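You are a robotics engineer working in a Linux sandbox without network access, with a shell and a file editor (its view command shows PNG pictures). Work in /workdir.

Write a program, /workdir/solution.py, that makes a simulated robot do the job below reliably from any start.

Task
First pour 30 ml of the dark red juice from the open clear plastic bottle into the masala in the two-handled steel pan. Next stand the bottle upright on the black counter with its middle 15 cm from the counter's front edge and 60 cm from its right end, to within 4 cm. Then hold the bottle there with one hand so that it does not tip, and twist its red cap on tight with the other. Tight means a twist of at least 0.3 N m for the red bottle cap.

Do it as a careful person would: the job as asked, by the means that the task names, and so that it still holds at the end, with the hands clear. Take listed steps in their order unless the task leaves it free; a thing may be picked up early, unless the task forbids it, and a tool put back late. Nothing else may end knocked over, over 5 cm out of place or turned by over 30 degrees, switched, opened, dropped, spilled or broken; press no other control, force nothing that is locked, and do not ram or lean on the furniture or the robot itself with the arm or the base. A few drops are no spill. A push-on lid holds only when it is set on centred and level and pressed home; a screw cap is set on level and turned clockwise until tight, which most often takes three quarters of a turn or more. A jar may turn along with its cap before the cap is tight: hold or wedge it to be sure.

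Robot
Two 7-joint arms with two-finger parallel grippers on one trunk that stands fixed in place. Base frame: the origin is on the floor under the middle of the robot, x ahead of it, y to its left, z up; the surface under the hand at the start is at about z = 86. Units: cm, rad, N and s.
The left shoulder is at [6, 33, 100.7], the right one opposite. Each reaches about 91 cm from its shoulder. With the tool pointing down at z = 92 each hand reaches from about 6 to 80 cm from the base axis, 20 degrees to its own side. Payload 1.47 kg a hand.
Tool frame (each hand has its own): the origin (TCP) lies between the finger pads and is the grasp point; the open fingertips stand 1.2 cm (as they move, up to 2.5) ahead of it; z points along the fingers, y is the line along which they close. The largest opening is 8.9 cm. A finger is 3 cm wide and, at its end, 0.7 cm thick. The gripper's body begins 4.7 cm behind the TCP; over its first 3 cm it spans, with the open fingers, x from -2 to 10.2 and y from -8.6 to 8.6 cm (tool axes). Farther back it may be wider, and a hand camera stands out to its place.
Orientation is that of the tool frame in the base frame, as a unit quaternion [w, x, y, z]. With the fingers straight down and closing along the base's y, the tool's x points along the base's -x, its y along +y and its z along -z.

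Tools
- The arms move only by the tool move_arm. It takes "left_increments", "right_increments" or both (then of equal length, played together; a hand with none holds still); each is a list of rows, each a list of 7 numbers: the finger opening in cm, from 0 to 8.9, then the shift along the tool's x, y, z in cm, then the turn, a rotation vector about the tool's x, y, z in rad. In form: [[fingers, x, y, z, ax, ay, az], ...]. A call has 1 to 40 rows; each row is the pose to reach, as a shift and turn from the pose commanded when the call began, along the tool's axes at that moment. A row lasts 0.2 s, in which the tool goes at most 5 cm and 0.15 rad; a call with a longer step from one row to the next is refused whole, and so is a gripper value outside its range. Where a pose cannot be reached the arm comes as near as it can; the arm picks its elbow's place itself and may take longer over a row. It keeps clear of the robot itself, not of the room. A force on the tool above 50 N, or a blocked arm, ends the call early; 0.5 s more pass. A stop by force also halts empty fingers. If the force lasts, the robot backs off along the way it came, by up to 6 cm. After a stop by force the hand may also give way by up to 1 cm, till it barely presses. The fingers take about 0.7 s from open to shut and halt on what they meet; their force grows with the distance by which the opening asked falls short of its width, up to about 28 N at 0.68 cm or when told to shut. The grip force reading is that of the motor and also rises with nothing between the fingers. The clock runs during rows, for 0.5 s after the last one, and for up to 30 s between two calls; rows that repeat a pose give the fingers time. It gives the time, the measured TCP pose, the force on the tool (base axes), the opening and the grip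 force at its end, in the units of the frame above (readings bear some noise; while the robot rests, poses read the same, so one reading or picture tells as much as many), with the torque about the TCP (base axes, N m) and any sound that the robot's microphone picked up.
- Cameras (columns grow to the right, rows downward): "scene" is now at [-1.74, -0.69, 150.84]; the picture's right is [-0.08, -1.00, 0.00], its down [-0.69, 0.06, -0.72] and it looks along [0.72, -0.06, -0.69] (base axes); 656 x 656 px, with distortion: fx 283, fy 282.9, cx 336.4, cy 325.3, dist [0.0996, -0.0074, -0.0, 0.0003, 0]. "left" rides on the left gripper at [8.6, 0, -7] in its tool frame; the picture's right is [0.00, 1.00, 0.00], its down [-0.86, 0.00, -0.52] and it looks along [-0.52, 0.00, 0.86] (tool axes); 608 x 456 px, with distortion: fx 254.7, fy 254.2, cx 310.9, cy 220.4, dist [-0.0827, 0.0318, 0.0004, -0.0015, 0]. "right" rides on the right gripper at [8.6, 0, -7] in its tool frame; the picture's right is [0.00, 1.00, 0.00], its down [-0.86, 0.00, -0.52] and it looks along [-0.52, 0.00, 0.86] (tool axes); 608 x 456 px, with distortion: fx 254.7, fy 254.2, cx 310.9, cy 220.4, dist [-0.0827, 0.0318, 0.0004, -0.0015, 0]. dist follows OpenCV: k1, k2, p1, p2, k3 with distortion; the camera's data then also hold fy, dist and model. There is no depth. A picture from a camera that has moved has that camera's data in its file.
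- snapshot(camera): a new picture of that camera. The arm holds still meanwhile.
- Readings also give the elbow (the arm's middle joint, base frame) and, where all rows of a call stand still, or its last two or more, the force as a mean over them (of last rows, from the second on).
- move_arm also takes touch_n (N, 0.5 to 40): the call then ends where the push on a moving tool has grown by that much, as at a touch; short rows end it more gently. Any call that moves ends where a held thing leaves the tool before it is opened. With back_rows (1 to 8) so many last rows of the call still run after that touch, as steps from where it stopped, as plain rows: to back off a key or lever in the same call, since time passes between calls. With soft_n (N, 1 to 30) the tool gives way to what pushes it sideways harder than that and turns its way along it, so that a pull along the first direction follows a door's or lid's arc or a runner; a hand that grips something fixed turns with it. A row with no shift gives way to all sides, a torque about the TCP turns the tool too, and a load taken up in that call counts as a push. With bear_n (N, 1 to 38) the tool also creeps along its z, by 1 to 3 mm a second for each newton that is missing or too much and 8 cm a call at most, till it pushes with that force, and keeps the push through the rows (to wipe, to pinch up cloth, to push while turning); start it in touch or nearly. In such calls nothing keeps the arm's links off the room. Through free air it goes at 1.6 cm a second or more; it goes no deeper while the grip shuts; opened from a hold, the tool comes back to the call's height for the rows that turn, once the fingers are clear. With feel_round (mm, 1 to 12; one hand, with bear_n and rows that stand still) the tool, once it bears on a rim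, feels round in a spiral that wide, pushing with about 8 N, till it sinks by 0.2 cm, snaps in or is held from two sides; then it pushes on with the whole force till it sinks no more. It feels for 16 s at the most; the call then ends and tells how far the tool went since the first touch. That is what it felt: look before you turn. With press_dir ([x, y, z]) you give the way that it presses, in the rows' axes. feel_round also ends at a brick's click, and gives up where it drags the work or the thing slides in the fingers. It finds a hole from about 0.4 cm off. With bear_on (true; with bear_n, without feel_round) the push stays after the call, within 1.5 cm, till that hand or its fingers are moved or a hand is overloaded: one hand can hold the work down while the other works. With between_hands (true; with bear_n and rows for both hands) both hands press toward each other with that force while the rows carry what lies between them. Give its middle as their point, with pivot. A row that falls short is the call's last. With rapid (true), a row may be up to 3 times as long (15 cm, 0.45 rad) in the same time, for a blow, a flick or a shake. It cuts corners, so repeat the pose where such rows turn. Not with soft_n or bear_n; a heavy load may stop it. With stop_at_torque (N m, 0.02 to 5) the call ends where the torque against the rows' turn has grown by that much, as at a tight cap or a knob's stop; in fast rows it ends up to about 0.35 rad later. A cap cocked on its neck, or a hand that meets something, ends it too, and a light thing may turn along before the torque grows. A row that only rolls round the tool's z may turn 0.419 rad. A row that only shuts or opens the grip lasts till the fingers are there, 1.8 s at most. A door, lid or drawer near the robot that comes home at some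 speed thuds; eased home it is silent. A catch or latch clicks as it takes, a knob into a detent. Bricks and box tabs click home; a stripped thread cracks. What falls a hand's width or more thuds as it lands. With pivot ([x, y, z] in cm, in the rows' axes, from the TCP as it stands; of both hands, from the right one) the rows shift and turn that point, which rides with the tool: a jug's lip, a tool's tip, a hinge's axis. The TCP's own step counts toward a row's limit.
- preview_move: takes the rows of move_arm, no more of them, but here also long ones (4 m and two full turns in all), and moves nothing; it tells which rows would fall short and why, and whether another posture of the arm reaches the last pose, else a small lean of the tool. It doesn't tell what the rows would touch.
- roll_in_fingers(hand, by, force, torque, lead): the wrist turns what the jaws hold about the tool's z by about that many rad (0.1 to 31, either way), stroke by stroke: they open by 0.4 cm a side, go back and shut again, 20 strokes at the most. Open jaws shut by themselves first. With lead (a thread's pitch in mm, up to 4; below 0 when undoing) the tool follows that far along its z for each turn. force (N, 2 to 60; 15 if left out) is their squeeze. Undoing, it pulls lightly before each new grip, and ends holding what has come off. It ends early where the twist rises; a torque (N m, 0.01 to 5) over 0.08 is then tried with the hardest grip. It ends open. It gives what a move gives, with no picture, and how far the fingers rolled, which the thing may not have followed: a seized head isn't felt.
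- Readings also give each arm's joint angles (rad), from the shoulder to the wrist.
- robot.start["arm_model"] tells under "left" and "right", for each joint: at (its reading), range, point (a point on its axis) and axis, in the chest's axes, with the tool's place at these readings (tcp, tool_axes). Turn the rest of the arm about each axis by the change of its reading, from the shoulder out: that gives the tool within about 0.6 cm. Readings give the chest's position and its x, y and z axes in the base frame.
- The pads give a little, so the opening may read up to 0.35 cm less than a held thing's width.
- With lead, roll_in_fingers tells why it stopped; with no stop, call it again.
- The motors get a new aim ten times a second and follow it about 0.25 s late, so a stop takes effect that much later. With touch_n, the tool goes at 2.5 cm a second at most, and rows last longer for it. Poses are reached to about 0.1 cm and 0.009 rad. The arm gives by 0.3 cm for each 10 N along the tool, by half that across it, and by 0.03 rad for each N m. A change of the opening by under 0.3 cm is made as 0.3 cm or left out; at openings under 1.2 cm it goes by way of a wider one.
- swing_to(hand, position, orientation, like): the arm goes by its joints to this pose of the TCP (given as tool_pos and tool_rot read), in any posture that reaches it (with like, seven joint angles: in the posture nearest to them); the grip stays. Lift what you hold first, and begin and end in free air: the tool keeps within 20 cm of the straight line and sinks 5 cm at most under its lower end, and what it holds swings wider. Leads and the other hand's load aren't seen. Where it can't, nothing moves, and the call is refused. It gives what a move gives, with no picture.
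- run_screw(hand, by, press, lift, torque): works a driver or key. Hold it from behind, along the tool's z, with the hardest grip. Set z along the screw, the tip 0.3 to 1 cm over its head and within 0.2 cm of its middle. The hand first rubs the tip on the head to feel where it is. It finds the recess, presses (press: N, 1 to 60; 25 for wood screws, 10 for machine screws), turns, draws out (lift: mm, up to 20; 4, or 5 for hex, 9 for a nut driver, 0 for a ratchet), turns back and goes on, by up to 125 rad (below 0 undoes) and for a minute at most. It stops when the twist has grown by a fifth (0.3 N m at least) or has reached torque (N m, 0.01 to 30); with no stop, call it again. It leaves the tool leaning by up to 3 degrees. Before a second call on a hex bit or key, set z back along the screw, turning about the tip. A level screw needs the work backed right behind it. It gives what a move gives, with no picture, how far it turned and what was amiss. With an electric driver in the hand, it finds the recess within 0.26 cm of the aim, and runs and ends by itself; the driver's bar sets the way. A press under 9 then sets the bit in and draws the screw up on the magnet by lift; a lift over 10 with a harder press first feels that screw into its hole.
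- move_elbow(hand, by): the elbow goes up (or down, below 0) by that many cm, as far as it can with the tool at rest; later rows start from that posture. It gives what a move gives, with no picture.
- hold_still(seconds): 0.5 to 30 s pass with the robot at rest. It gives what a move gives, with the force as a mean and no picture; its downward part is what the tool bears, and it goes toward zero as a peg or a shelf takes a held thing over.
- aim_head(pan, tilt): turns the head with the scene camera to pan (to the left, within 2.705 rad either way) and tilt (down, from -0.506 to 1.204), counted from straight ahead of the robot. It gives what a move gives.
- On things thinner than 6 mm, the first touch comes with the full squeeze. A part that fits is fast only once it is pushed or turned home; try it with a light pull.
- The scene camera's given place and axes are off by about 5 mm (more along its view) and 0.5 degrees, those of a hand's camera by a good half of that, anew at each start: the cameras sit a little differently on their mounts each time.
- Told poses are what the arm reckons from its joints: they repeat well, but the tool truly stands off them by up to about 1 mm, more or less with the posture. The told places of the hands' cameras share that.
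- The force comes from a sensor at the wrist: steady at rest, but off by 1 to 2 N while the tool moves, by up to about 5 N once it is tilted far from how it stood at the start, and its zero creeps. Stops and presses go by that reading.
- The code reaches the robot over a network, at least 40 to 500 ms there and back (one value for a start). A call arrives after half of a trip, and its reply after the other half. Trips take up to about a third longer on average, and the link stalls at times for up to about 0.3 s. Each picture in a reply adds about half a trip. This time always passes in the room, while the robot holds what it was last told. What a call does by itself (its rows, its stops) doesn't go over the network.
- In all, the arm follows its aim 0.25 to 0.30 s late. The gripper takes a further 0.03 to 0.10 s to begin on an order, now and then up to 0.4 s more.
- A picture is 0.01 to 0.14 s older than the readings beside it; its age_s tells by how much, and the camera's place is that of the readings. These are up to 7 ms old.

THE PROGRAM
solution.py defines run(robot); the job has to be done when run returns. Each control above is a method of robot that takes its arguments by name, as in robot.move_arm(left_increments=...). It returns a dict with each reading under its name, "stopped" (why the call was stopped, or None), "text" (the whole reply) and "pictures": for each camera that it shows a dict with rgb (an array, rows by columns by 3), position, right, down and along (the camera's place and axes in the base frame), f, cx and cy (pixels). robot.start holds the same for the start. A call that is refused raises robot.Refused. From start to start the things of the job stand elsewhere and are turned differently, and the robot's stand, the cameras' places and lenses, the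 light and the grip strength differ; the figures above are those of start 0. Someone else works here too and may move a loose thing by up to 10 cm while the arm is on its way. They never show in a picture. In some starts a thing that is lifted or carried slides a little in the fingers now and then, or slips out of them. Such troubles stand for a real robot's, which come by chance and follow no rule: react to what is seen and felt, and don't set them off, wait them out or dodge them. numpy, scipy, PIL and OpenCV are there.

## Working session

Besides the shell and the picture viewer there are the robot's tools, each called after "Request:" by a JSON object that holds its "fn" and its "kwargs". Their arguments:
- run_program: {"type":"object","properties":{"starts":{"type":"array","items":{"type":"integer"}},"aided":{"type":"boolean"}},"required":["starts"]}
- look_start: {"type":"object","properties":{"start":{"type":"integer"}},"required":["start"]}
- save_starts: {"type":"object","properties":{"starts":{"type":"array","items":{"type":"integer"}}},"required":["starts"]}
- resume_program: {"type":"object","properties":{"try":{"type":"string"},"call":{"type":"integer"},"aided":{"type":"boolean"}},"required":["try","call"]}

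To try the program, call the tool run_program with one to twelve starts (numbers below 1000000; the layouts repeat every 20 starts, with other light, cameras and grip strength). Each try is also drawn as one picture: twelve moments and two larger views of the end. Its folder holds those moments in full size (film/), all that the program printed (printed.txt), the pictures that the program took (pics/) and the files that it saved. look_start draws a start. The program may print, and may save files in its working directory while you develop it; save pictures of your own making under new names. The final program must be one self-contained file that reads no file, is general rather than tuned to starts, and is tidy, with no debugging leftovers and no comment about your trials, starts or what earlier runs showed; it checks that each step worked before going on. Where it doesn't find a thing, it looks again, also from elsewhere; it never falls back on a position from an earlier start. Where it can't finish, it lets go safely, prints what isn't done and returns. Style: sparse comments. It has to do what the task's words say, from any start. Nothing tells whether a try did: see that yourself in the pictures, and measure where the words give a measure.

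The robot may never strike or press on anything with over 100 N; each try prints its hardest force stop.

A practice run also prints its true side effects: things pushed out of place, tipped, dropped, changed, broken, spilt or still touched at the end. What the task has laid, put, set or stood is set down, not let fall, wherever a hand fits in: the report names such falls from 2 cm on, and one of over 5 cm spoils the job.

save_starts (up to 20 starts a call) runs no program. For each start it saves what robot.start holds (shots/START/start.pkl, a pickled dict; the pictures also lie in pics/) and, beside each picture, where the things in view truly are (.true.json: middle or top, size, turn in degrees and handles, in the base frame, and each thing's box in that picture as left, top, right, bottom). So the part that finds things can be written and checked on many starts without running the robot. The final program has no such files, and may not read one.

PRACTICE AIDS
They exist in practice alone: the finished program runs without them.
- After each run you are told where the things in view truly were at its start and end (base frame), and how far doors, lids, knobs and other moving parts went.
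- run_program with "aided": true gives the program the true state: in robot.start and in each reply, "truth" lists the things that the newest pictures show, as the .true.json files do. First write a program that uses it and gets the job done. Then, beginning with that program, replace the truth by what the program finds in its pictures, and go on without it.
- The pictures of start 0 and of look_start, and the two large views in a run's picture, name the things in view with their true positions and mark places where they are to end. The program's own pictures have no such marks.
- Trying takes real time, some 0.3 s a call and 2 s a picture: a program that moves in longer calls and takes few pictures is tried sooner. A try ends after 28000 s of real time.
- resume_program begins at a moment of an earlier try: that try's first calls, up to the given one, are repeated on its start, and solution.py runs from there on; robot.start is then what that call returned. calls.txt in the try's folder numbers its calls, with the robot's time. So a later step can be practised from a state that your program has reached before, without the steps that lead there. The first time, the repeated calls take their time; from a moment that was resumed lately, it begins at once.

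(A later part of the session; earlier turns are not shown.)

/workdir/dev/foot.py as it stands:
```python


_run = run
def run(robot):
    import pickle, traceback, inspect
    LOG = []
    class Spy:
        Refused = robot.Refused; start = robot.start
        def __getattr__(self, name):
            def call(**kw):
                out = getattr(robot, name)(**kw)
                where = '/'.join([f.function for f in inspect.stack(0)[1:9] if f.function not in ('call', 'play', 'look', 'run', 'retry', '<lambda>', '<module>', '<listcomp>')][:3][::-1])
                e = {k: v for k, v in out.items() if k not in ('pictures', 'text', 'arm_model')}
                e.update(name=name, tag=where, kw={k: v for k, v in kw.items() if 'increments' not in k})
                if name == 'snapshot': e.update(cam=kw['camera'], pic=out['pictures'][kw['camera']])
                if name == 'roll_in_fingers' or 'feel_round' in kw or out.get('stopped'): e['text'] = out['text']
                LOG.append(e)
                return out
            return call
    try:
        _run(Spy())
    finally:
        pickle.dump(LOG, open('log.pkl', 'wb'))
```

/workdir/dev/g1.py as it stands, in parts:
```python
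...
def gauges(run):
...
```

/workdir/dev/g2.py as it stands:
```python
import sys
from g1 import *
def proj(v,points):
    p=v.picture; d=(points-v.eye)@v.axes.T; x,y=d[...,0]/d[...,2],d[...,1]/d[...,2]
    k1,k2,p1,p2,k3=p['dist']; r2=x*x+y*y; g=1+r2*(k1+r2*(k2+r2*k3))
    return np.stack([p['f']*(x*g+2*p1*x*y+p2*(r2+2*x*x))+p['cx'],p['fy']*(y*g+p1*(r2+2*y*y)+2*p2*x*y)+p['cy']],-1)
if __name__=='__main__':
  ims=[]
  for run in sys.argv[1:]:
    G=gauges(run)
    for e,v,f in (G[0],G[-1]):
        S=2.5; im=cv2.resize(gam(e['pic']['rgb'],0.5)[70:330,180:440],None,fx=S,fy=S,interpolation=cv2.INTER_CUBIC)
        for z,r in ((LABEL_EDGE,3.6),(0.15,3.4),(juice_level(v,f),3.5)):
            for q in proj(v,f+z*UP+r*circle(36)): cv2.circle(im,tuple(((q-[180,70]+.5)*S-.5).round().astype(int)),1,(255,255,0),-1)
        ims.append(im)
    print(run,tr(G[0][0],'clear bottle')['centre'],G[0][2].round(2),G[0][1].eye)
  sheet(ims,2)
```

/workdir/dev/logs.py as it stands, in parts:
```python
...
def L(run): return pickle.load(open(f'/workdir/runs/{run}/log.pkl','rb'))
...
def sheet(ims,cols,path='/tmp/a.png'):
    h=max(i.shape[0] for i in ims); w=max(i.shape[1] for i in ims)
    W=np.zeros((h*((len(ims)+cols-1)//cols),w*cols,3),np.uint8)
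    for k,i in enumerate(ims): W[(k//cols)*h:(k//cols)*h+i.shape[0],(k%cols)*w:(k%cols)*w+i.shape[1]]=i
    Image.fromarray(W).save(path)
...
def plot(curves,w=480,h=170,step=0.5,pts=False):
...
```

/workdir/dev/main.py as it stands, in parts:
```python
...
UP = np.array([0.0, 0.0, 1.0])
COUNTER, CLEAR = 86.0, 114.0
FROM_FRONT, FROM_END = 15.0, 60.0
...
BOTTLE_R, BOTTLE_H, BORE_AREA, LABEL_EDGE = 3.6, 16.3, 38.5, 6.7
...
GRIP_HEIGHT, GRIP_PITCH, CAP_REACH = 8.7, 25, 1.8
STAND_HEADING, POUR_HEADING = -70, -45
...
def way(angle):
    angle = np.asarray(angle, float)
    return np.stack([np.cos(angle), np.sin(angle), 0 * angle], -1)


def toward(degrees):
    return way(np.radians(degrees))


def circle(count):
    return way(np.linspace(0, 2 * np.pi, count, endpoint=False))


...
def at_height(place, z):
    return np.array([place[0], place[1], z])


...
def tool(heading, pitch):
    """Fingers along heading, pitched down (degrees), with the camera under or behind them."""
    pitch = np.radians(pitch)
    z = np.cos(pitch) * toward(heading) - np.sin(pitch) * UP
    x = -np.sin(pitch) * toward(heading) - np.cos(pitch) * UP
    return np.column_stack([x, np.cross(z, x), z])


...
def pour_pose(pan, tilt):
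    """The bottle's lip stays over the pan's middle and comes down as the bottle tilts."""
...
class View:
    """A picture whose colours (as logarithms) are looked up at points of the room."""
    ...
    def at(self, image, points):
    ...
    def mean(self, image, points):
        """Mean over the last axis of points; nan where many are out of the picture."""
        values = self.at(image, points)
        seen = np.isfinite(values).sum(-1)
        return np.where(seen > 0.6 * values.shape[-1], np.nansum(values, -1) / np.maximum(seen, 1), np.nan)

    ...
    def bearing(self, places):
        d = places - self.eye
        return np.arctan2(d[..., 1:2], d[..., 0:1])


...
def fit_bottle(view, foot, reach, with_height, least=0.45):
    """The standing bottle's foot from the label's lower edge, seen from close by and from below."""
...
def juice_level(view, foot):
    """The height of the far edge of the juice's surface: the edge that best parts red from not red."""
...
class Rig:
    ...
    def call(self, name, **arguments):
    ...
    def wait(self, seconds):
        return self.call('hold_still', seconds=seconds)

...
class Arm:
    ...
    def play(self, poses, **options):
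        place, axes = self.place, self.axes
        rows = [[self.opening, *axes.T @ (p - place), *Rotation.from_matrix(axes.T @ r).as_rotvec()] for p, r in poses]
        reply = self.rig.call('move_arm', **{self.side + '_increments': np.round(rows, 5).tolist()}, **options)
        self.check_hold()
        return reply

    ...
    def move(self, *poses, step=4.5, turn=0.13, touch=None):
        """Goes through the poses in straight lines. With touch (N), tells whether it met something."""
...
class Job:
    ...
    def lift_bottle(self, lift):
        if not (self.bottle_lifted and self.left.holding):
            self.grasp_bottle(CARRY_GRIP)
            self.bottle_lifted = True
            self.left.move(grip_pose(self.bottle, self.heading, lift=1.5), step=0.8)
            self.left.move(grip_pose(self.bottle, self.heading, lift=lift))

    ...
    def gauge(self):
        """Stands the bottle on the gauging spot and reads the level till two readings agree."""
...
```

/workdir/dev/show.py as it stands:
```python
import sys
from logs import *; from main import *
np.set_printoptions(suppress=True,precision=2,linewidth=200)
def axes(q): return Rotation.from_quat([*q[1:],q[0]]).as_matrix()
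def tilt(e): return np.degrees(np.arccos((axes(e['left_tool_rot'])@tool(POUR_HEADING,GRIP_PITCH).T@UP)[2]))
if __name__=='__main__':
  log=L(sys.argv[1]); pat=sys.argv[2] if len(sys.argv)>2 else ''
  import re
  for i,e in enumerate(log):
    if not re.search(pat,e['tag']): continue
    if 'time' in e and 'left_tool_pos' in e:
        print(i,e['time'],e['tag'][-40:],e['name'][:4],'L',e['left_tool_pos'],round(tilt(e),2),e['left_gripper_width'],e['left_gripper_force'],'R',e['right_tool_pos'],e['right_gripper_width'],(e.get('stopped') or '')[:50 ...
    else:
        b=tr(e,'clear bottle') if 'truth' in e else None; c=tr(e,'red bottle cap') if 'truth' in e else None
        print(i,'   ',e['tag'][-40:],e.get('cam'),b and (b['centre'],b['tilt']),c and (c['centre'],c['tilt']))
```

View /tmp/a.png

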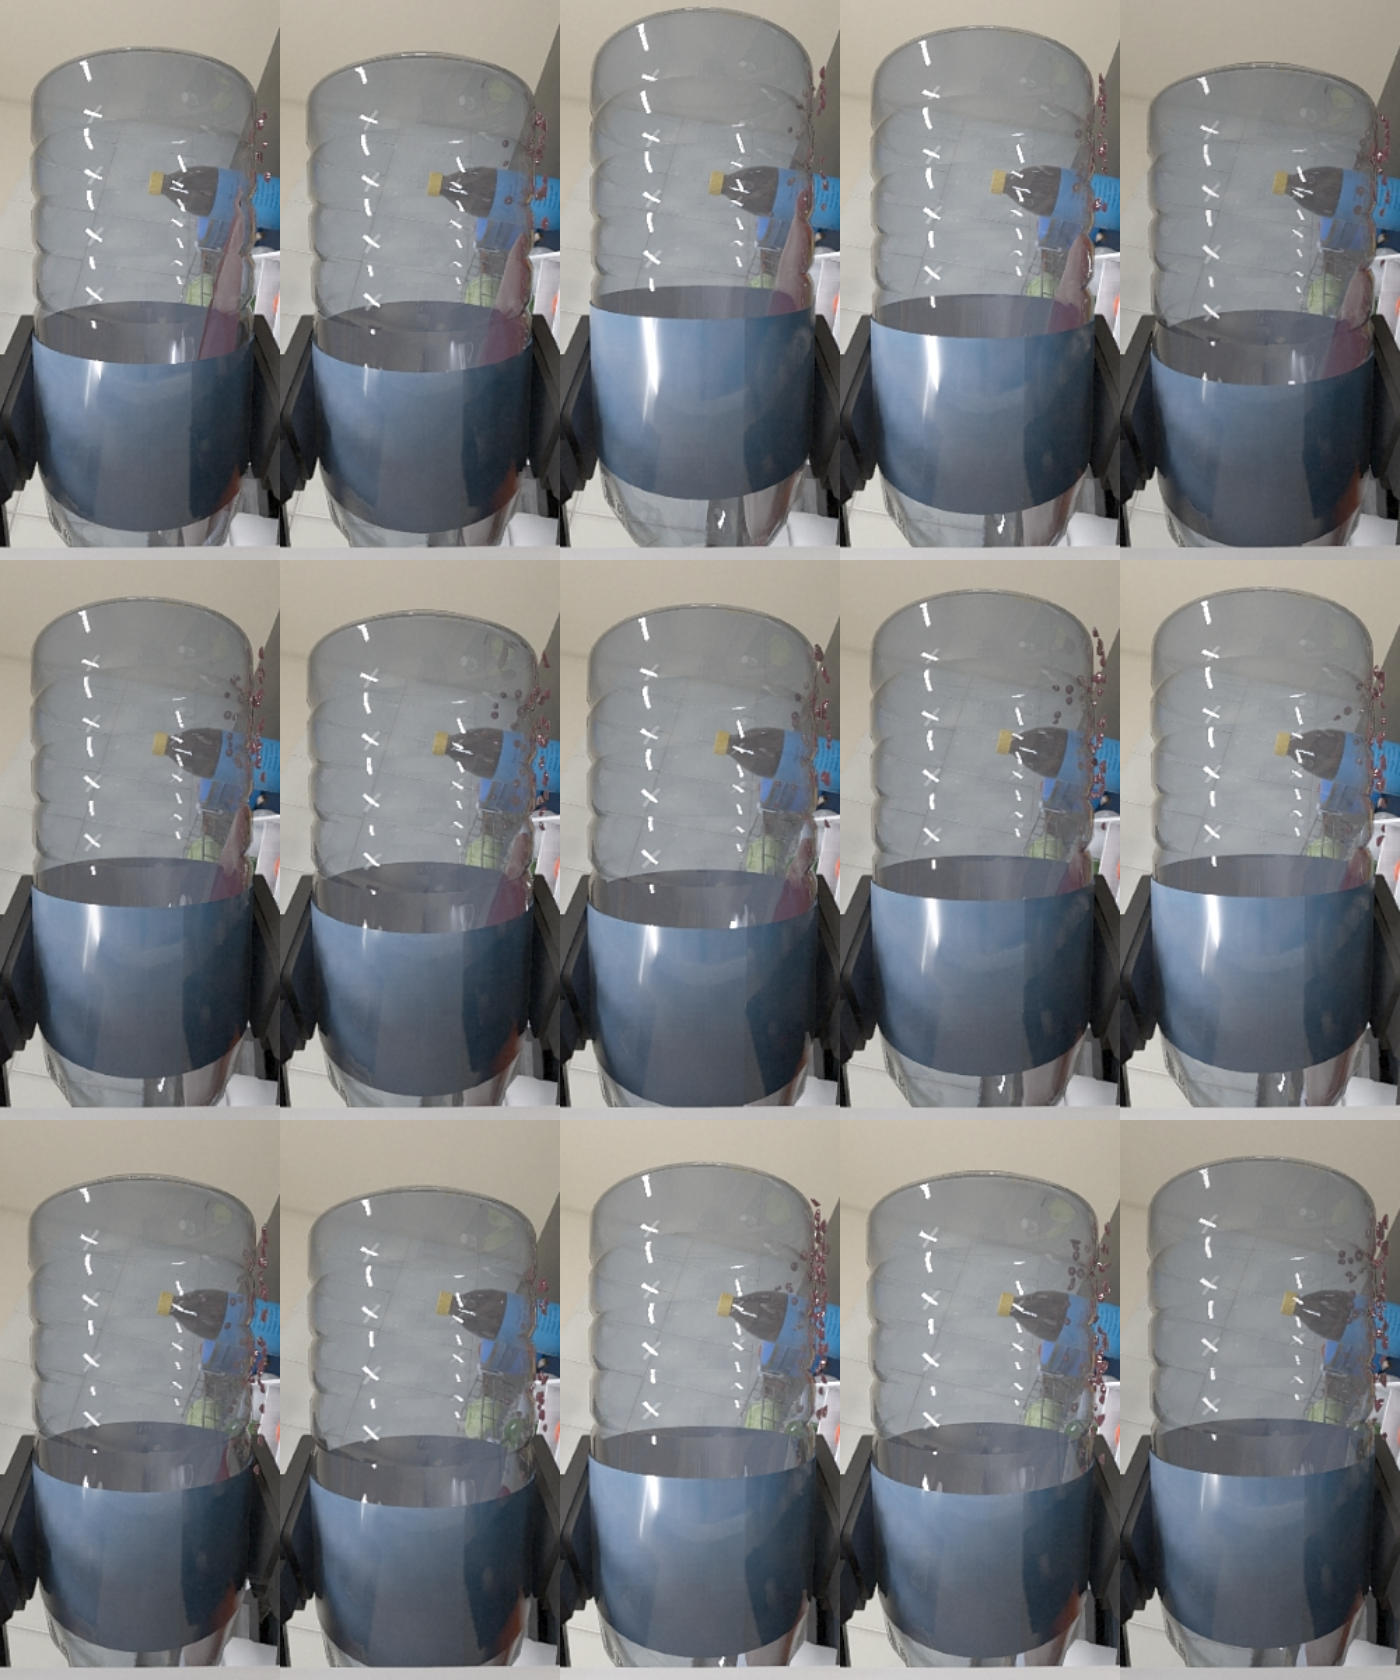

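```bash
cd /workdir/dev; cat > p6.py <<'E'
import sys,glob,os
from show import *
for p in sorted(sum([glob.glob(f'/workdir/runs/{a}*') for a in sys.argv[1:]],[])):
    run=os.path.basename(p); log=L(run)
    print(run,[e['left_tool_pos'][2] for e in log if 'stand_bottle' in e['tag'] and 'touch_n' in e['kw']], [e['left_gripper_width'] for e in log if e['tag'].endswith('grip/release') and 'bottle' in e['tag']])
E
python p6.py 011 012 013 014
python - <<'E'
from show import *
log=L('014_start1111')
for i,e in enumerate(log[44:75]):
    print(i+44,e['tag'][-45:],e.get('time'),e.get('left_tool_pos'),e.get('left_gripper_width'),e.get('left_ft_force'),e.get('left_torque'),e.get('pic',{}).get('age_s'))
E
```

```text
011_start12 [94.79, 94.82, 94.82] [6.19, 6.19, 6.19, 5.91]
011_start14 [95.37, 95.34, 95.02, 94.76] [6.19, 6.12, 6.19, 5.93]
011_start15 [94.79, 94.84, 94.82] [6.2, 6.2, 6.2, 6.04]
011_start17 [94.85, 94.75, 94.8, 94.85] [6.15, 6.12, 6.15, 6.12, 5.85]
011_start19 [94.78, 94.78, 94.82] [6.27, 6.27, 6.24, 5.97]
011_start20 [94.76, 95.53, 95.53, 94.75] [6.2, 6.2, 6.17, 5.89]
012_start101 [94.83, 94.83, 94.75] [6.19, 6.16, 6.08, 5.85]
012_start1010 [94.77, 94.85, 94.78] [6.2, 6.2, 6.2, 6.08]
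012_start1111 [94.79, 94.84, 94.86, 94.82] [6.28, 6.28, 6.24, 6.16, 5.84]
012_start1212 [94.84, 94.69, 94.83] [6.19, 6.19, 6.12, 5.83]
012_start202 [94.8, 94.79, 94.77] [6.24, 6.2, 6.24, 6.04]
012_start303 [94.8, 94.81, 94.83, 94.75, 94.83] [6.28, 6.28, 6.28, 6.28, 6.28, 6.05]
012_start404 [94.88, 94.87, 94.85] [6.2, 6.2, 6.17, 5.97]
012_start505 [94.78, 94.76, 94.72, 94.79, 94.76] [6.12, 6.12, 6.12, 6.12, 6.12, 5.83]
012_start606 [94.95, 96.04, 96.02, 94.77] [6.12, 6.08, 6.08, 5.84]
012_start707 [94.79, 95.84, 95.82, 94.78] [6.24, 6.19, 6.17, 5.88]
012_start808 [94.82, 94.76, 94.7, 95.15, 95.1] [6.2, 6.24, 6.24, 6.2, 5.88]
012_start909 [94.74, 94.93, 94.79, 94.8] [6.16, 6.16, 6.08, 6.08, 5.88]
013_start1111 [94.86, 94.73, 95.35, 95.3, 96.37, 96.3, 95.2, 95.17] [6.28, 6.24, 6.16, 6.16, 6.16]
014_start1111 [94.68, 94.76, 95.78, 95.77, 95.94, 95.9, 96.3, 96.25, 95.21, 95.18, 94.25, 95.33, 95.31, 95.63, 95.6, 96.29, 96.28, 94.72, 95.25, 95.25, 95.01, 94.73, 95.07] [6.28, 6.16, 6.16, 6.16, 6.16, 6.16, 6.16, 6.16, 6.16, 6.16, 6.16, 6.16, 6.16, 6.16, 6.16]
44 _run_code/gauge/wait 118.7 [43.71, 10.96, 94.67] 8.88 [-0.6, -0.1, 0.4] [0.07, -0.01, 0.06] None
45 _run_code/gauge None None None None None 0.045
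46 _run_code/gauge/wait 121.1 [43.71, 10.96, 94.67] 8.88 [-0.4, -0.1, 0.4] [0.06, 0.0, 0.04] None
47 _run_code/gauge None None None None None 0.033
48 lift_bottle/grasp_bottle None None None None None 0.032
49 lift_bottle/grasp_bottle/move 122.6 [43.69, 10.88, 94.66] 8.88 [-0.5, 0.0, 0.2] [0.04, -0.01, 0.05] None
50 grasp_bottle/grip/release 123.9 [43.73, 10.88, 94.75] 6.16 [-0.9, 0.2, 0.8] [0.01, -0.03, 0.07] None
51 _run_code/lift_bottle/move 125.0 [43.7, 10.78, 96.21] 6.16 [-0.6, -0.1, -0.4] [0.04, -0.02, 0.06] None
52 _run_code/lift_bottle/move 126.3 [43.86, 10.89, 107.64] 6.16 [-0.5, 0.0, -0.6] [0.01, -0.03, 0.04] None
53 _run_module_as_main/_run_code/move 128.4 [70.12, 19.83, 109.91] 6.16 [-0.8, 0.3, -0.3] [0.03, -0.02, 0.05] None
54 _run_module_as_main/_run_code/move 132.1 [65.71, 15.47, 104.93] 6.16 [-0.6, 0.1, -0.6] [0.02, 0.01, 0.06] None
55 _run_module_as_main/_run_code/move 133.6 [65.99, 15.65, 106.16] 6.16 [-0.6, 0.1, -0.5] [0.03, 0.04, 0.04] None
56 _run_module_as_main/_run_code/move 134.5 [65.98, 15.71, 106.23] 6.16 [-0.6, -0.1, -0.6] [0.01, 0.02, 0.05] None
57 _run_code/tilted None None None None None 0.022
58 _run_module_as_main/_run_code/wait 142.4 [65.98, 15.71, 106.24] 6.16 [-0.8, -0.2, -0.5] [0.03, 0.03, 0.08] None
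59 _run_code/tilted None None None None None 0.022
60 _run_module_as_main/_run_code/move 146.4 [70.13, 19.82, 109.91] 6.16 [-0.7, -0.2, -0.7] [0.02, -0.03, 0.07] None
61 gauge/stand_bottle/move 149.1 [43.58, 11.03, 98.68] 6.16 [-0.6, -0.4, -0.6] [0.05, -0.02, 0.07] None
62 gauge/stand_bottle/move 151.6 [43.62, 11.0, 95.78] 6.16 [-0.9, -0.1, -0.1] [0.08, -0.03, 0.11] None
63 gauge/stand_bottle/move 152.8 [43.61, 10.97, 95.77] 6.16 [-0.5, 0.0, -0.1] [0.07, 0.0, 0.05] None
64 stand_bottle/let_bottle_go/release 154.1 [43.62, 10.98, 95.76] 8.88 [-0.8, -0.2, 0.7] [0.11, 0.0, 0.09] None
65 stand_bottle/let_bottle_go/wait 155.8 [43.61, 10.98, 95.76] 8.88 [-0.5, 0.1, 0.2] [0.03, -0.02, 0.05] None
66 gauge/stand_bottle/move 156.9 [43.62, 10.96, 94.7] 8.88 [-0.7, -0.2, 0.4] [0.08, -0.02, 0.09] None
67 _run_code/gauge/wait 159.1 [43.62, 10.96, 94.73] 8.88 [-0.9, 0.0, 0.3] [0.06, -0.03, 0.09] None
68 _run_code/gauge None None None None None 0.05
69 _run_code/gauge/wait 161.5 [43.62, 10.96, 94.73] 8.88 [-0.7, -0.2, 0.5] [0.09, -0.01, 0.08] None
70 _run_code/gauge None None None None None 0.048
71 lift_bottle/grasp_bottle None None None None None 0.048
72 lift_bottle/grasp_bottle/move 163.0 [43.65, 10.84, 94.65] 8.88 [0.0, 0.2, 0.2] [0.04, 0.01, -0.02] None
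73 grasp_bottle/grip/release 164.5 [43.66, 10.84, 94.77] 6.16 [-0.1, -0.1, 2.7] [0.05, -0.04, 0.04] None
74 _run_code/lift_bottle/move 165.6 [43.67, 10.8, 96.14] 6.16 [-0.5, 0.0, 0.0] [0.08, 0.01, 0.04] None
```

```bash
cd /workdir/dev; python show.py 012_start505 'pour/gauge' | cut -c1-100 | head -4; cat > e8.py <<'E'

def run(robot):
    job = Job(robot)
    job.corner, job.inward, job.leftward = np.array([34., -68, COUNTER]), way(0), way(np.pi / 2)
    job.goal = job.corner + FROM_FRONT * job.inward + FROM_END * job.leftward
    job.gauge_spot = job.bottle = job.goal + 13 * job.leftward
    job.pan = np.array([77.4, 16, COUNTER]); job.heading = STAND_HEADING; job.at_bottle = True
    arm = job.left
    axis = tool(POUR_HEADING, GRIP_PITCH).T @ -toward(POUR_HEADING)
    def nudge(deg, n=1):
        job.rig.call('move_arm', left_increments=[[arm.opening, 0, 0, 0, *(axis * np.radians(deg) * (k + 1) / n)] for k in range(n)])
        return job.tilt()
    job.lift_bottle(13)
    arm.move(pour_pose(job.pan, 0))
    arm.move(*[pour_pose(job.pan, angle) for angle in np.linspace(0, 80, 6)[1:]])
    print(job.tilt(), np.round([nudge(0.15) for _ in range(20)], 2))
    print(np.round([nudge(0.0) for _ in range(5)], 2))
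    print(np.round([nudge(0.5, 3) for _ in range(12)], 2))
    arm.move(*[pour_pose(job.pan, angle) for angle in np.linspace(job.tilt(), 0, 6)[1:]])
    for tilt in np.arange(100, 104.1, 0.35):
        job.lift_bottle(13)
        arm.move(pour_pose(job.pan, 0))
        arm.move(*[pour_pose(job.pan, angle) for angle in np.linspace(0, tilt - 12, 6)[1:]])
        job.rig.wait(3)
        arm.play([pour_pose(job.pan, tilt - 1.5 - 10.5 * (1 + np.cos(k)) / 2) for k in np.linspace(0, np.pi, 21)[1:]])
        T = [job.tilt()]
        for _ in range(8):
            if T[-1] > tilt - 0.15: break
            T.append(nudge(max(0.6 * (tilt - T[-1]), 0.2), 3))
        job.rig.wait(8); t = job.tilt()
        arm.play([pour_pose(job.pan, t - 12 * (1 - np.cos(k)) / 2) for k in np.linspace(0, np.pi, 13)[1:]])
        arm.move(*[pour_pose(job.pan, angle) for angle in np.linspace(job.tilt(), 0, 6)[1:]])
        print(round(tilt, 2), np.round(T, 2), round(job.gauge(), 3))
E
cat main.py e8.py foot.py > ../solution.py
```

```text
25 32.9 pour/gauge/wait hold L [48.55, 6.21, 94.68] 0.04 8.87 0.1 R [42.02, -31.99, 119.98] 8.87 
26     pour/gauge left None None
27 35.3 pour/gauge/wait hold L [48.55, 6.22, 94.68] 0.04 8.87 0.0 R [42.02, -31.99, 119.98] 8.87 
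28     pour/gauge left None None
```

Request:
{"fn": "resume_program", "kwargs": {"try": "012_start505", "call": 29}}

```text
start 505: the program ran to its end; ended at 705 s after 329 calls; force stops 0; side effects: none; picture: runs/015_start505/film.png
truly, at the start (base frame, cm): clear bottle middle [46.4, 6.4, 94.1], turned 71.0 degrees; kadai pan middle [77.4, 16.0, 90.8], turned -90.0 degrees; granite counter top [48.0, 15.0, 86.0], turned -90.0 degrees; red bottle cap middle [48.0, -22.0, 86.9], turned -90.0 degrees
truly, at the end (base frame, cm): clear bottle middle [49.1, 4.9, 94.1], turned 65.0 degrees; kadai pan middle [77.4, 16.0, 90.8], turned -90.0 degrees; granite counter top [48.0, 15.0, 86.0], turned -90.0 degrees; cumin cup middle [66.3, -5.0, 88.5], turned -90.0 degrees; mustard cup middle [70.2, -0.2, 88.5], turned -90.0 degrees; garam masala cup middle [68.5, -10.8, 88.5], turned -90.0 degrees; chilli cup middle [72.4, -6.0, 88.5], turned -90.0 degrees; round spice box middle [72.4, -6.0, 89.0], turned -90.0 degrees; red bottle cap middle [48.0, -22.0, 86.9], turned -90.0 degrees; coriander cup middle [76.3, -1.1, 88.5], turned -90.0 degrees; black pepper cup middle [74.6, -11.8, 88.4], turned -90.0 degrees; turmeric cup middle [78.5, -6.9, 88.5], turned -90.0 degrees; spice spoon middle [78.7, -8.2, 90.7], turned -110.0 degrees; blue work mat middle [83.4, 21.7, 86.1], turned -90.0 degrees; spice box lid middle [67.6, -30.1, 87.4], turned -90.0 degrees; large fish steak middle [83.9, 27.4, 87.2]
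80.18929574025606 [80.12 80.12 80.77 80.73 80.73 80.73 81.43 81.43 81.43 81.43 82.06 82.06
 82.06 82.12 82.06 82.76 82.76 82.76 82.76 83.5 ]
[83.37 83.37 83.37 83.37 83.37]
[83.37 84.17 84.83 85.46 85.46 86.04 86.81 86.81 87.57 88.27 88.85 88.85]
100.0 [ 98.57  99.36 100.06] 0.98
100.35 [ 98.98  99.61  99.61 100.38] 1.0
100.7 [ 99.12 100.13 100.54 100.54 100.9 ] 0.96
101.05 [ 99.97 100.28 100.98] 0.875
101.4 [100.28 101.05 101.05 101.05 101.05 101.75] 0.835
101.75 [100.43 101.53 101.53 101.53 101.53 102.23] 0.82
102.1 [100.8  101.46 101.81 101.81 102.11] 0.72
102.45 [100.98 101.78 102.48] 0.725
102.8 [101.3 102.7] 0.715
103.15 [101.46 102.93 102.93 102.93 102.93 103.63] 0.68
103.5 [101.98 102.74 103.45] 0.7
103.85 [102.19 103.02 103.73] 0.67
```

```bash
cd /workdir/dev; cat > g7.py <<'E'
from g2 import *
def ring(v,f,side,r):
    hs=np.arange(0.0,2.4,0.005)
    P=f+r*way(v.bearing(f)+side+np.linspace(-0.7,0.7,90))+hs[:,None,None]*UP
    return hs,v.at(v.g,P).mean(1),v.at(v.r-v.g,P).mean(1)
ims=[]
for run in sys.argv[1:]:
    G=gauges(run); out=[]; C=[];D=[]
    for k,(e,v,f) in enumerate(G):
        hs,g,pk=ring(v,f,np.pi,3.5); d=gaussian_filter1d(g,4,order=1); d[hs<0.45]=0; near=hs[np.argmax(d)]
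        dp=gaussian_filter1d(pk,4,order=1); base=hs[np.argmax(dp*(hs<0.6))]
        out.append(f'{juice_level(v,f):.2f}/{near:.3f}/{base:.2f}')
        if k%2: C.append((hs[:260],g[:260])); D.append((hs[:260],ring(v,f,0,3.5)[2][:260]))
    print(run,*out); ims+= [plot(C,700,400,0.1),plot(D,700,400,0.1)]
sheet(ims,2)
E
python g7.py 015_start505 014_start1111
```

```text
015_start505 0.98/0.975/0.27 0.98/0.975/0.27 1.00/1.005/0.31 1.00/1.010/0.31 0.96/0.955/0.30 0.96/0.955/0.31 0.87/0.860/0.26 0.88/0.860/0.27 0.83/0.835/0.31 0.84/0.830/0.32 0.82/0.810/0.29 0.82/0.810/0.29 0.72/0.725/0.28 0.72/0.725/0.27 0.73/0.725/0.29 0.72/0.725/0.29 0.72/0.715/0.27 0.71/0.710/0.27 0.68/0.690/0.27 0.68/0.690/0.27 0.70/0.690/0.29 0.70/0.695/0.29 0.66/0.665/0.27 0.68/0.680/0.29
014_start1111 1.13/1.120/0.30 1.12/1.120/0.30 1.07/1.055/0.30 1.06/1.055/0.30 1.07/1.070/0.33 1.07/1.070/0.33 1.04/1.030/0.34 1.03/1.025/0.34 0.97/0.945/0.28 0.97/0.945/0.29 0.93/0.905/0.27 0.93/0.905/0.27 0.93/0.935/0.35 0.93/0.935/0.35 0.89/0.890/0.32 0.89/0.885/0.32 0.84/0.830/0.29 0.84/0.830/0.30 0.86/0.860/0.35 0.85/0.860/0.36 0.83/0.835/0.35 0.83/0.830/0.34 0.82/0.450/0.52 0.81/0.450/0.52 0.70/0.685/0.26 0.70/0.685/0.25 0.71/0.700/0.28 0.70/0.705/0.29 0.72/0.730/0.34 0.72/0.730/0.34
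```

View /tmp/a.png

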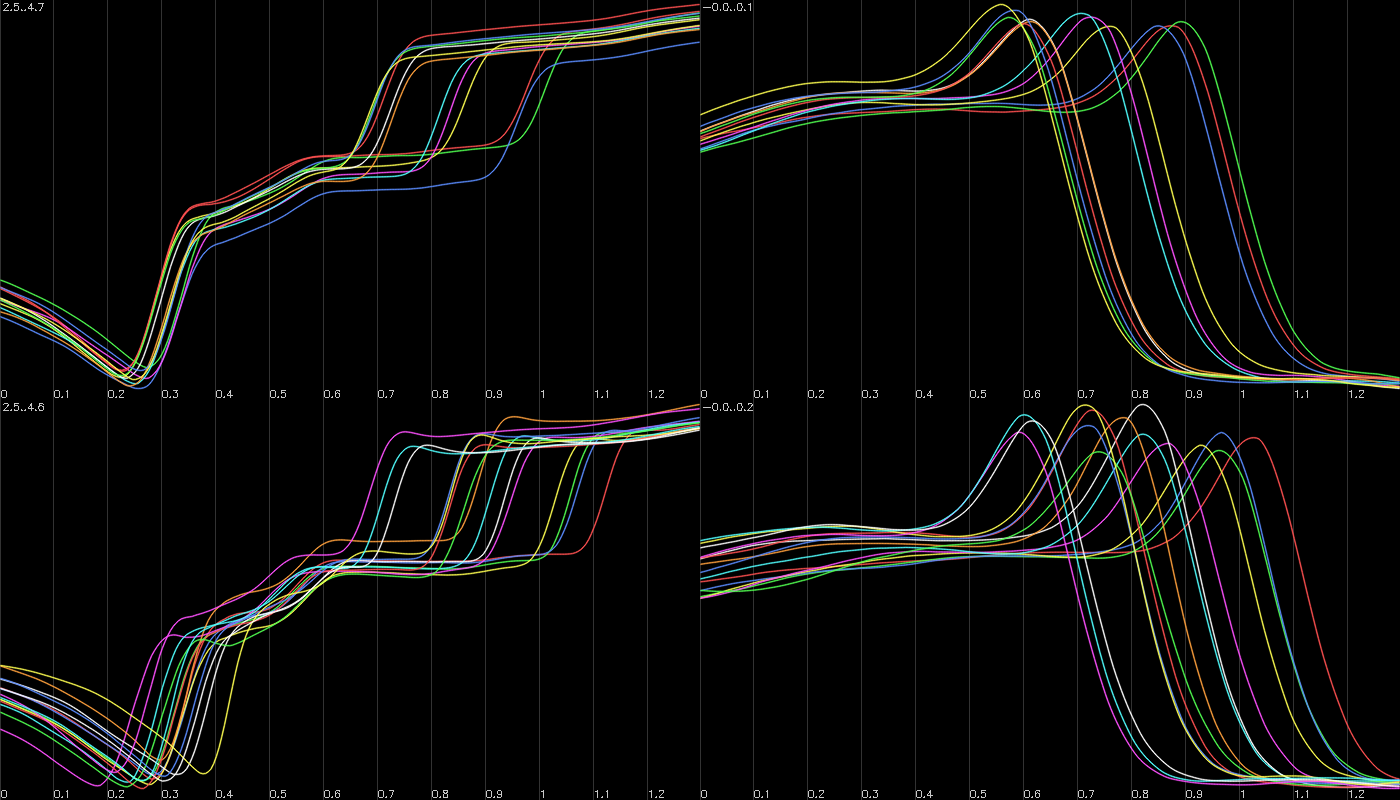

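```bash
cd /workdir/dev; cat > g8.py <<'E'
from g2 import *
import glob,os
from show import tilt
def near_depth(v,f):
    hs=np.arange(-0.2,2.6,0.005)
    P=f+3.5*way(v.bearing(f)+np.pi+np.linspace(-0.7,0.7,90))+hs[:,None,None]*UP
    g,pk=v.at(v.g,P).mean(1),v.at(v.r-v.g,P).mean(1)
    dp=gaussian_filter1d(pk,6,order=1); base=hs[np.argmax(dp*(hs<0.6))]
    return hs[np.argmax(gaussian_filter1d(g,6,order=1)*(hs>base+0.2))]-base, hs[np.argmin(dp)]-base,base
if __name__=='__main__':
  for p in sorted(sum([glob.glob(f'/workdir/runs/{a}*') for a in sys.argv[1:]],[])):
    run=os.path.basename(p); G=gauges(run); R=[]
    for e,v,f in G:
        f2=fit_bottle(v,at_height(f,86),2.1,True)
        R.append([juice_level(v,f),juice_level(v,f2),*near_depth(v,f2),f2[2]-86])
    R=np.array(R)
    print(run)
    for n,r in zip(('old','far','nearg','nearp','base','z'),R.T): print('  ',n.ljust(5),*[f'{x:.2f}' for x in r])
E
python g8.py 013 014 015 012_start909 012_start1111
```

```text
012_start1111
   old   1.51 1.52 0.83 0.84 0.68 0.68
   far   1.50 1.51 0.81 0.81 0.67 0.66
   nearg 1.19 1.19 0.48 0.48 0.33 0.33
   nearp 1.19 1.19 0.47 0.47 0.33 0.33
   base  0.30 0.31 0.31 0.31 0.31 0.31
   z     0.13 0.14 0.15 0.15 0.14 0.14
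012_start909
   old   1.74 1.77 1.74 1.74 1.03 1.03 0.84 0.84
   far   1.74 1.77 1.74 1.74 1.01 1.02 0.83 0.83
   nearg 1.48 1.49 1.49 1.49 0.69 0.69 0.50 0.50
   nearp 1.47 1.47 1.47 1.47 0.67 0.67 0.49 0.48
   base  0.30 0.30 0.30 0.30 0.30 0.30 0.30 0.30
   z     0.28 0.28 0.28 0.28 0.29 0.29 0.29 0.29
013_start1111
   old   1.50 1.50 1.50 1.49 1.51 1.51 1.46 1.46 1.48 1.48
   far   1.50 1.49 1.50 1.48 1.48 1.49 1.48 1.48 1.48 1.48
   nearg 1.19 1.19 1.18 1.18 1.18 1.18 1.19 1.19 1.17 1.17
   nearp 1.19 1.19 1.18 1.18 1.18 1.19 1.19 1.19 1.17 1.17
   base  0.31 0.31 0.31 0.31 0.31 0.30 0.30 0.30 0.31 0.31
   z     0.13 0.12 0.12 0.12 0.14 0.14 0.11 0.10 0.12 0.12
014_start1111
   old   1.13 1.12 1.07 1.06 1.07 1.07 1.04 1.03 0.97 0.97 0.93 0.93 0.93 0.93 0.89 0.89 0.84 0.84 0.86 0.85 0.83 0.83 0.82 0.81 0.70 0.70 0.71 0.70 0.72 0.72
   far   1.13 1.12 1.06 1.05 1.05 1.05 1.00 1.00 0.98 0.98 0.94 0.95 0.89 0.89 0.86 0.87 0.84 0.83 0.82 0.81 0.79 0.79 0.71 0.68 0.72 0.72 0.71 0.70 0.69 0.69
   nearg 0.82 0.82 0.75 0.75 0.75 0.75 0.70 0.69 0.67 0.67 0.64 0.63 0.59 0.59 0.57 0.57 0.54 0.53 0.52 0.52 0.49 0.50 0.33 0.34 0.43 0.43 0.42 0.42 0.40 0.40
   nearp 0.81 0.81 0.75 0.74 0.74 0.74 0.69 0.68 0.66 0.66 0.63 0.63 0.58 0.59 0.56 0.57 0.53 0.53 0.51 0.51 0.49 0.49 0.33 0.33 0.42 0.42 0.41 0.41 0.39 0.39
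   base  0.30 0.30 0.29 0.29 0.30 0.30 0.29 0.30 0.30 0.30 0.29 0.29 0.30 0.29 0.29 0.29 0.30 0.29 0.30 0.30 0.29 0.29 0.36 0.32 0.29 0.29 0.30 0.29 0.29 0.29
   z     0.07 0.07 0.08 0.08 0.08 0.08 0.09 0.09 0.06 0.06 0.06 0.06 0.09 0.10 0.09 0.08 0.07 0.08 0.09 0.09 0.10 0.10 0.15 0.16 0.06 0.06 0.07 0.07 0.09 0.09
015_start505
   old   0.98 0.98 1.00 1.00 0.96 0.96 0.87 0.88 0.83 0.84 0.82 0.82 0.72 0.72 0.73 0.72 0.72 0.71 0.68 0.68 0.70 0.70 0.66 0.68
   far   0.98 0.98 0.97 0.98 0.94 0.94 0.88 0.88 0.81 0.82 0.81 0.80 0.73 0.72 0.72 0.72 0.72 0.72 0.70 0.68 0.69 0.70 0.66 0.66
   nearg 0.70 0.70 0.70 0.70 0.65 0.65 0.60 0.59 0.52 0.51 0.50 0.50 0.44 0.45 0.43 0.43 0.44 0.44 0.43 0.41 0.40 0.40 0.39 0.39
   nearp 0.68 0.69 0.68 0.68 0.64 0.64 0.59 0.57 0.50 0.50 0.49 0.48 0.43 0.43 0.42 0.42 0.43 0.43 0.41 0.40 0.39 0.39 0.38 0.38
   base  0.29 0.28 0.28 0.28 0.29 0.29 0.28 0.29 0.29 0.29 0.29 0.30 0.29 0.28 0.29 0.29 0.28 0.29 0.29 0.29 0.28 0.29 0.28 0.28
   z     0.17 0.17 0.19 0.19 0.18 0.19 0.17 0.17 0.19 0.19 0.18 0.18 0.17 0.17 0.18 0.17 0.17 0.17 0.16 0.17 0.18 0.18 0.17 0.18
```

```bash
cd /workdir/dev; python - <<'E'
from show import *
for run in ('012_start1111','012_start909','015_start505','014_start1111'):
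    log=L(run); print(run); n=0
    for i,e in enumerate(log):
        if e['name']=='hold_still' and e['kw']['seconds']>6:
            n+=1
            if run[:3]=='014' and n%3: continue
            print(i,e['time'],round(tilt(e),2),e['left_joint angles'],e['left_gripper_width'],e['left_gripper_force'],e['left_ft_force'],e['left_tool_pos'])
E
```

```text
012_start1111
39 60.9 101.83 [-0.237, 0.461, 0.152, 1.791, 1.747, 1.391, 2.618] 6.28 11.2 [-0.5, 0.1, -0.5] [68.89, 16.99, 106.57]
60 102.0 102.32 [-0.225, 0.459, 0.14, 1.796, 1.759, 1.393, 2.618] 6.2 9.7 [-0.7, -0.2, -0.3] [68.94, 16.95, 106.51]
012_start909
43 69.4 99.68 [-0.25, 0.546, 0.194, 1.662, 1.71, 1.339, 2.627] 6.12 11.7 [-3.1, -5.7, 0.9] [71.76, 16.82, 106.29]
67 116.0 100.2 [-0.25, 0.55, 0.194, 1.663, 1.719, 1.342, 2.627] 6.08 11.8 [-3.6, -5.3, 1.0] [71.77, 16.85, 106.29]
015_start505
51 109.7 100.06 [-0.19, 0.525, 0.264, 1.702, 1.772, 1.229, 2.587] 6.12 11.1 [0.1, -0.4, 0.0] [70.99, 10.68, 106.1]
75 163.4 100.38 [-0.192, 0.527, 0.262, 1.703, 1.775, 1.236, 2.585] 6.12 11.3 [-0.1, -0.2, 0.1] [71.0, 10.8, 106.08]
100 216.7 100.9 [-0.188, 0.527, 0.262, 1.7, 1.775, 1.234, 2.599] 6.12 11.5 [-0.1, -0.3, 0.3] [71.03, 10.7, 106.19]
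123 267.5 100.98 [-0.183, 0.525, 0.257, 1.703, 1.785, 1.232, 2.595] 6.12 11.8 [-0.1, -0.2, -0.1] [71.07, 10.64, 106.25]
149 321.9 101.75 [-0.183, 0.525, 0.255, 1.705, 1.789, 1.236, 2.606] 6.12 11.8 [-0.3, -0.3, -0.2] [71.06, 10.73, 106.26]
175 376.1 102.23 [-0.188, 0.527, 0.258, 1.705, 1.791, 1.243, 2.608] 6.12 11.0 [0.0, -0.1, -0.2] [71.02, 10.74, 106.28]
200 429.1 102.11 [-0.19, 0.524, 0.26, 1.707, 1.789, 1.239, 2.613] 6.12 11.3 [0.0, -0.3, -0.1] [71.0, 10.8, 106.36]
223 479.8 102.48 [-0.19, 0.524, 0.26, 1.709, 1.794, 1.239, 2.611] 6.12 12.0 [0.2, -0.2, -0.2] [71.0, 10.79, 106.39]
245 528.9 102.7 [-0.192, 0.524, 0.262, 1.707, 1.794, 1.241, 2.616] 6.12 11.5 [0.2, -0.2, -0.1] [71.04, 10.85, 106.49]
271 583.1 103.63 [-0.194, 0.527, 0.265, 1.707, 1.799, 1.246, 2.625] 6.12 10.9 [0.4, -0.3, 0.2] [71.08, 10.85, 106.52]
294 634.1 103.45 [-0.192, 0.522, 0.26, 1.709, 1.799, 1.243, 2.628] 6.12 11.2 [0.2, -0.6, -0.1] [71.01, 10.84, 106.62]
317 684.5 103.73 [-0.19, 0.525, 0.262, 1.709, 1.803, 1.244, 2.628] 6.12 10.7 [0.3, -0.3, 0.2] [71.05, 10.78, 106.54]
014_start1111
58 142.4 99.56 [-0.169, 0.361, 0.093, 1.923, 1.777, 1.389, 2.55] 6.16 9.2 [-0.8, -0.2, -0.5] [65.98, 15.71, 106.24]
131 268.6 100.67 [-0.154, 0.372, 0.068, 1.916, 1.787, 1.412, 2.562] 6.16 9.5 [-0.7, 0.0, -0.2] [66.07, 15.9, 106.28]
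202 395.6 101.89 [-0.148, 0.361, 0.066, 1.93, 1.808, 1.408, 2.574] 6.16 9.1 [-0.7, 0.0, -0.5] [66.04, 15.75, 106.58]
271 520.3 102.75 [-0.145, 0.365, 0.058, 1.922, 1.801, 1.417, 2.599] 6.16 8.8 [-0.6, -0.4, -0.1] [66.1, 15.91, 106.66]
340 643.3 103.94 [-0.147, 0.368, 0.061, 1.923, 1.817, 1.424, 2.606] 6.16 9.7 [-0.9, -0.1, -0.4] [66.18, 15.88, 106.82]
```

```bash
cd /workdir/dev; cat > g9.py <<'E'
from g8 import *
rows=[]
for p in sorted(sum([glob.glob(f'/workdir/runs/{a}*') for a in sys.argv[1:]],[])):
    run=os.path.basename(p); log=L(run); seq=[]; T=[]; cur=None
    for i,e in enumerate(log):
        if 'left_tool_pos' in e:
            last=e
            t=tilt(e)
            if t>93 and e['left_tool_pos'][2]>100 and 'pour' in e['tag']: T.append(t); W=e['left_gripper_width']
        if (e['tag'].endswith('gauge') or 'level' in e['tag']) and e.get('cam')=='left':
            v=View(e['pic']); f=fit_bottle(v,at_height(np.array(last['left_tool_pos'])+1.1*toward(-70),86),2.1,True)
            r=(juice_level(v,f),near_depth(v,f)[0])
            if T: seq.append([T[-1],max(T),*r]); T=[]
            elif seq: seq[-1][2:]=r
            else: seq.append([0,0,*r])
    print(run,' | '.join(f'{a:.2f} ({b:.2f}) {c:.2f} {d:.2f}' for a,b,c,d in seq))
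    rows+=[(k,*s) for k,s in enumerate(seq) if k]
R=np.array(rows); np.save('/tmp/R.npy',R)
sheet([plot([(R[R[:,0]==1,1],R[R[:,0]==1,c]),(R[R[:,0]>1,1],R[R[:,0]>1,c])],700,500,0.5,True) for c in (3,4)],2)
E
python g9.py 008 011 012
```

```text
008_start11 0.00 (0.00) 1.57 1.24 | 101.04 (101.04) 0.91 0.54 | 101.60 (101.66) 0.83 0.48
008_start3 0.00 (0.00) 1.58 1.29 | 100.83 (100.83) 0.90 0.56 | 101.49 (101.49) 0.77 0.42
008_start8 0.00 (0.00) 1.67 1.37 | 100.02 (100.08) 0.94 0.59 | 100.63 (100.63) 0.88 0.53
011_start12 0.00 (0.00) 1.51 1.20 | 102.68 (102.80) 0.65 0.31
011_start14 0.00 (0.00) 1.45 1.13 | 102.27 (102.41) 0.64 0.32
011_start15 0.00 (0.00) 1.56 1.21 | 101.49 (101.49) 0.79 0.44
011_start17 0.00 (0.00) 1.75 1.48 | 99.68 (99.68) 0.97 0.66 | 99.70 (99.70) 0.97 0.65
011_start19 0.00 (0.00) 1.63 1.37 | 100.72 (100.72) 0.89 0.55
011_start20 0.00 (0.00) 1.50 1.20 | 102.14 (102.14) 0.70 0.36
012_start101 0.00 (0.00) 1.62 1.31 | 101.10 (101.10) 0.79 0.44
012_start1010 0.00 (0.00) 1.74 1.44 | 99.79 (99.79) 0.99 0.64
012_start1111 0.00 (0.00) 1.51 1.19 | 101.83 (101.83) 0.82 0.48 | 102.32 (102.32) 0.66 0.33
012_start1212 0.00 (0.00) 1.63 1.36 | 100.70 (100.70) 0.83 0.52
012_start202 0.00 (0.00) 1.61 1.32 | 100.90 (100.90) 0.83 0.51
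012_start303 0.00 (0.00) 1.49 1.17 | 101.85 (101.98) 0.77 0.43 | 102.07 (102.13) 0.76 0.42 | 102.59 (102.59) 0.74 0.40
012_start404 0.00 (0.00) 1.55 1.31 | 101.17 (101.60) 0.72 0.42
012_start505 0.00 (0.00) 1.48 1.19 | 101.91 (102.64) 0.79 0.50 | 102.44 (102.44) 0.76 0.47 | 102.84 (102.94) 0.77 0.47
012_start606 0.00 (0.00) 1.58 1.30 | 100.99 (101.41) 0.80 0.46
012_start707 0.00 (0.00) 1.54 1.24 | 101.48 (101.48) 0.78 0.47
012_start808 0.00 (0.00) 1.39 1.09 | 102.79 (102.79) 0.69 0.36 | 103.57 (103.86) 0.58 0.26
012_start909 0.00 (0.00) 1.74 1.49 | 99.68 (99.68) 1.02 0.69 | 100.20 (100.51) 0.83 0.50
```

View /tmp/a.png

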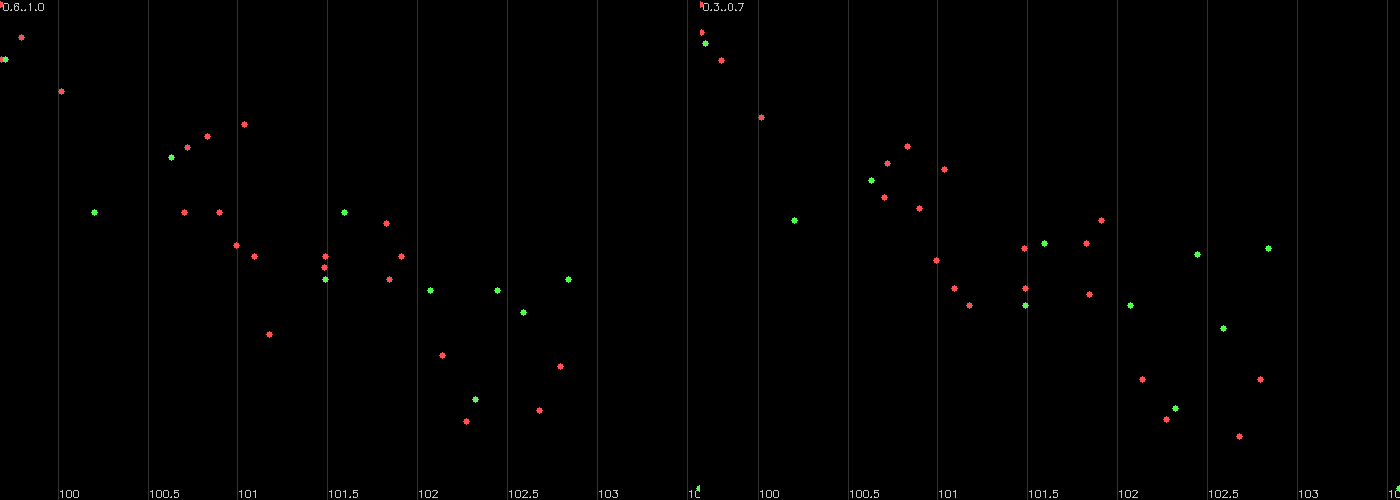

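```bash
cd /workdir/dev; python - <<'E'
from g8 import *
G=gauges('014_start1111'); ims=[]
for k in (20,22):
    e,v,f=G[k]; f=fit_bottle(v,at_height(f,86),2.1,True); S=2.4; o=np.array([170,50])
    im=cv2.resize(gam(e['pic']['rgb'],0.5)[50:380,170:450],None,fx=S,fy=S,interpolation=cv2.INTER_CUBIC)
    for z,r in ((LABEL_EDGE,3.6),(0.25,3.4),(juice_level(v,f),3.5)):
        for q in proj(v,f+z*UP+r*circle(36)): cv2.circle(im,tuple(((q-o+.5)*S-.5).round().astype(int)),1,(255,255,0),-1)
    ims.append(im); print(f,v.eye)
sheet(ims,2)
log=L('014_start1111')
for i,e in enumerate(log[272:286]): print(i+272,e['tag'][-45:],e.get('time'),e.get('left_tool_pos'),e.get('left_gripper_width'),e.get('left_ft_force'))
E
```

```text
[43.97 10.27 86.1 ] [40.29 20.37 89.82]
[43.74 11.02 86.15] [40.34 20.37 89.84]
272 _run_code/tilted None None None None
273 _run_module_as_main/_run_code/move 524.3 [70.09, 19.69, 109.87] 6.16 [-0.4, 0.0, -0.7]
274 gauge/stand_bottle/move 527.0 [43.68, 11.0, 98.72] 6.16 [-0.2, -0.3, -0.3]
275 gauge/stand_bottle/move 529.9 [43.68, 10.98, 95.25] 6.16 [-0.6, 0.2, 1.0]
276 gauge/stand_bottle/move 531.1 [43.68, 10.98, 95.25] 6.16 [-0.1, 0.2, 1.1]
277 stand_bottle/let_bottle_go/release 532.6 [43.69, 10.98, 95.26] 8.88 [-0.4, 0.0, 0.3]
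278 stand_bottle/let_bottle_go/wait 534.2 [43.69, 10.98, 95.26] 8.88 [-0.4, -0.2, 0.3]
279 gauge/stand_bottle/move 535.1 [43.7, 10.95, 94.67] 8.88 [-0.3, 0.1, 0.3]
280 _run_code/gauge/wait 537.3 [43.69, 10.93, 94.69] 8.88 [-0.4, 0.0, 0.4]
281 _run_code/gauge None None None None
282 _run_code/gauge/wait 539.8 [43.69, 10.93, 94.69] 8.88 [-0.6, -0.2, 0.3]
283 _run_code/gauge None None None None
284 lift_bottle/grasp_bottle None None None None
285 lift_bottle/grasp_bottle/move 541.3 [43.45, 11.58, 94.7] 8.88 [-0.4, -0.2, -0.1]
```

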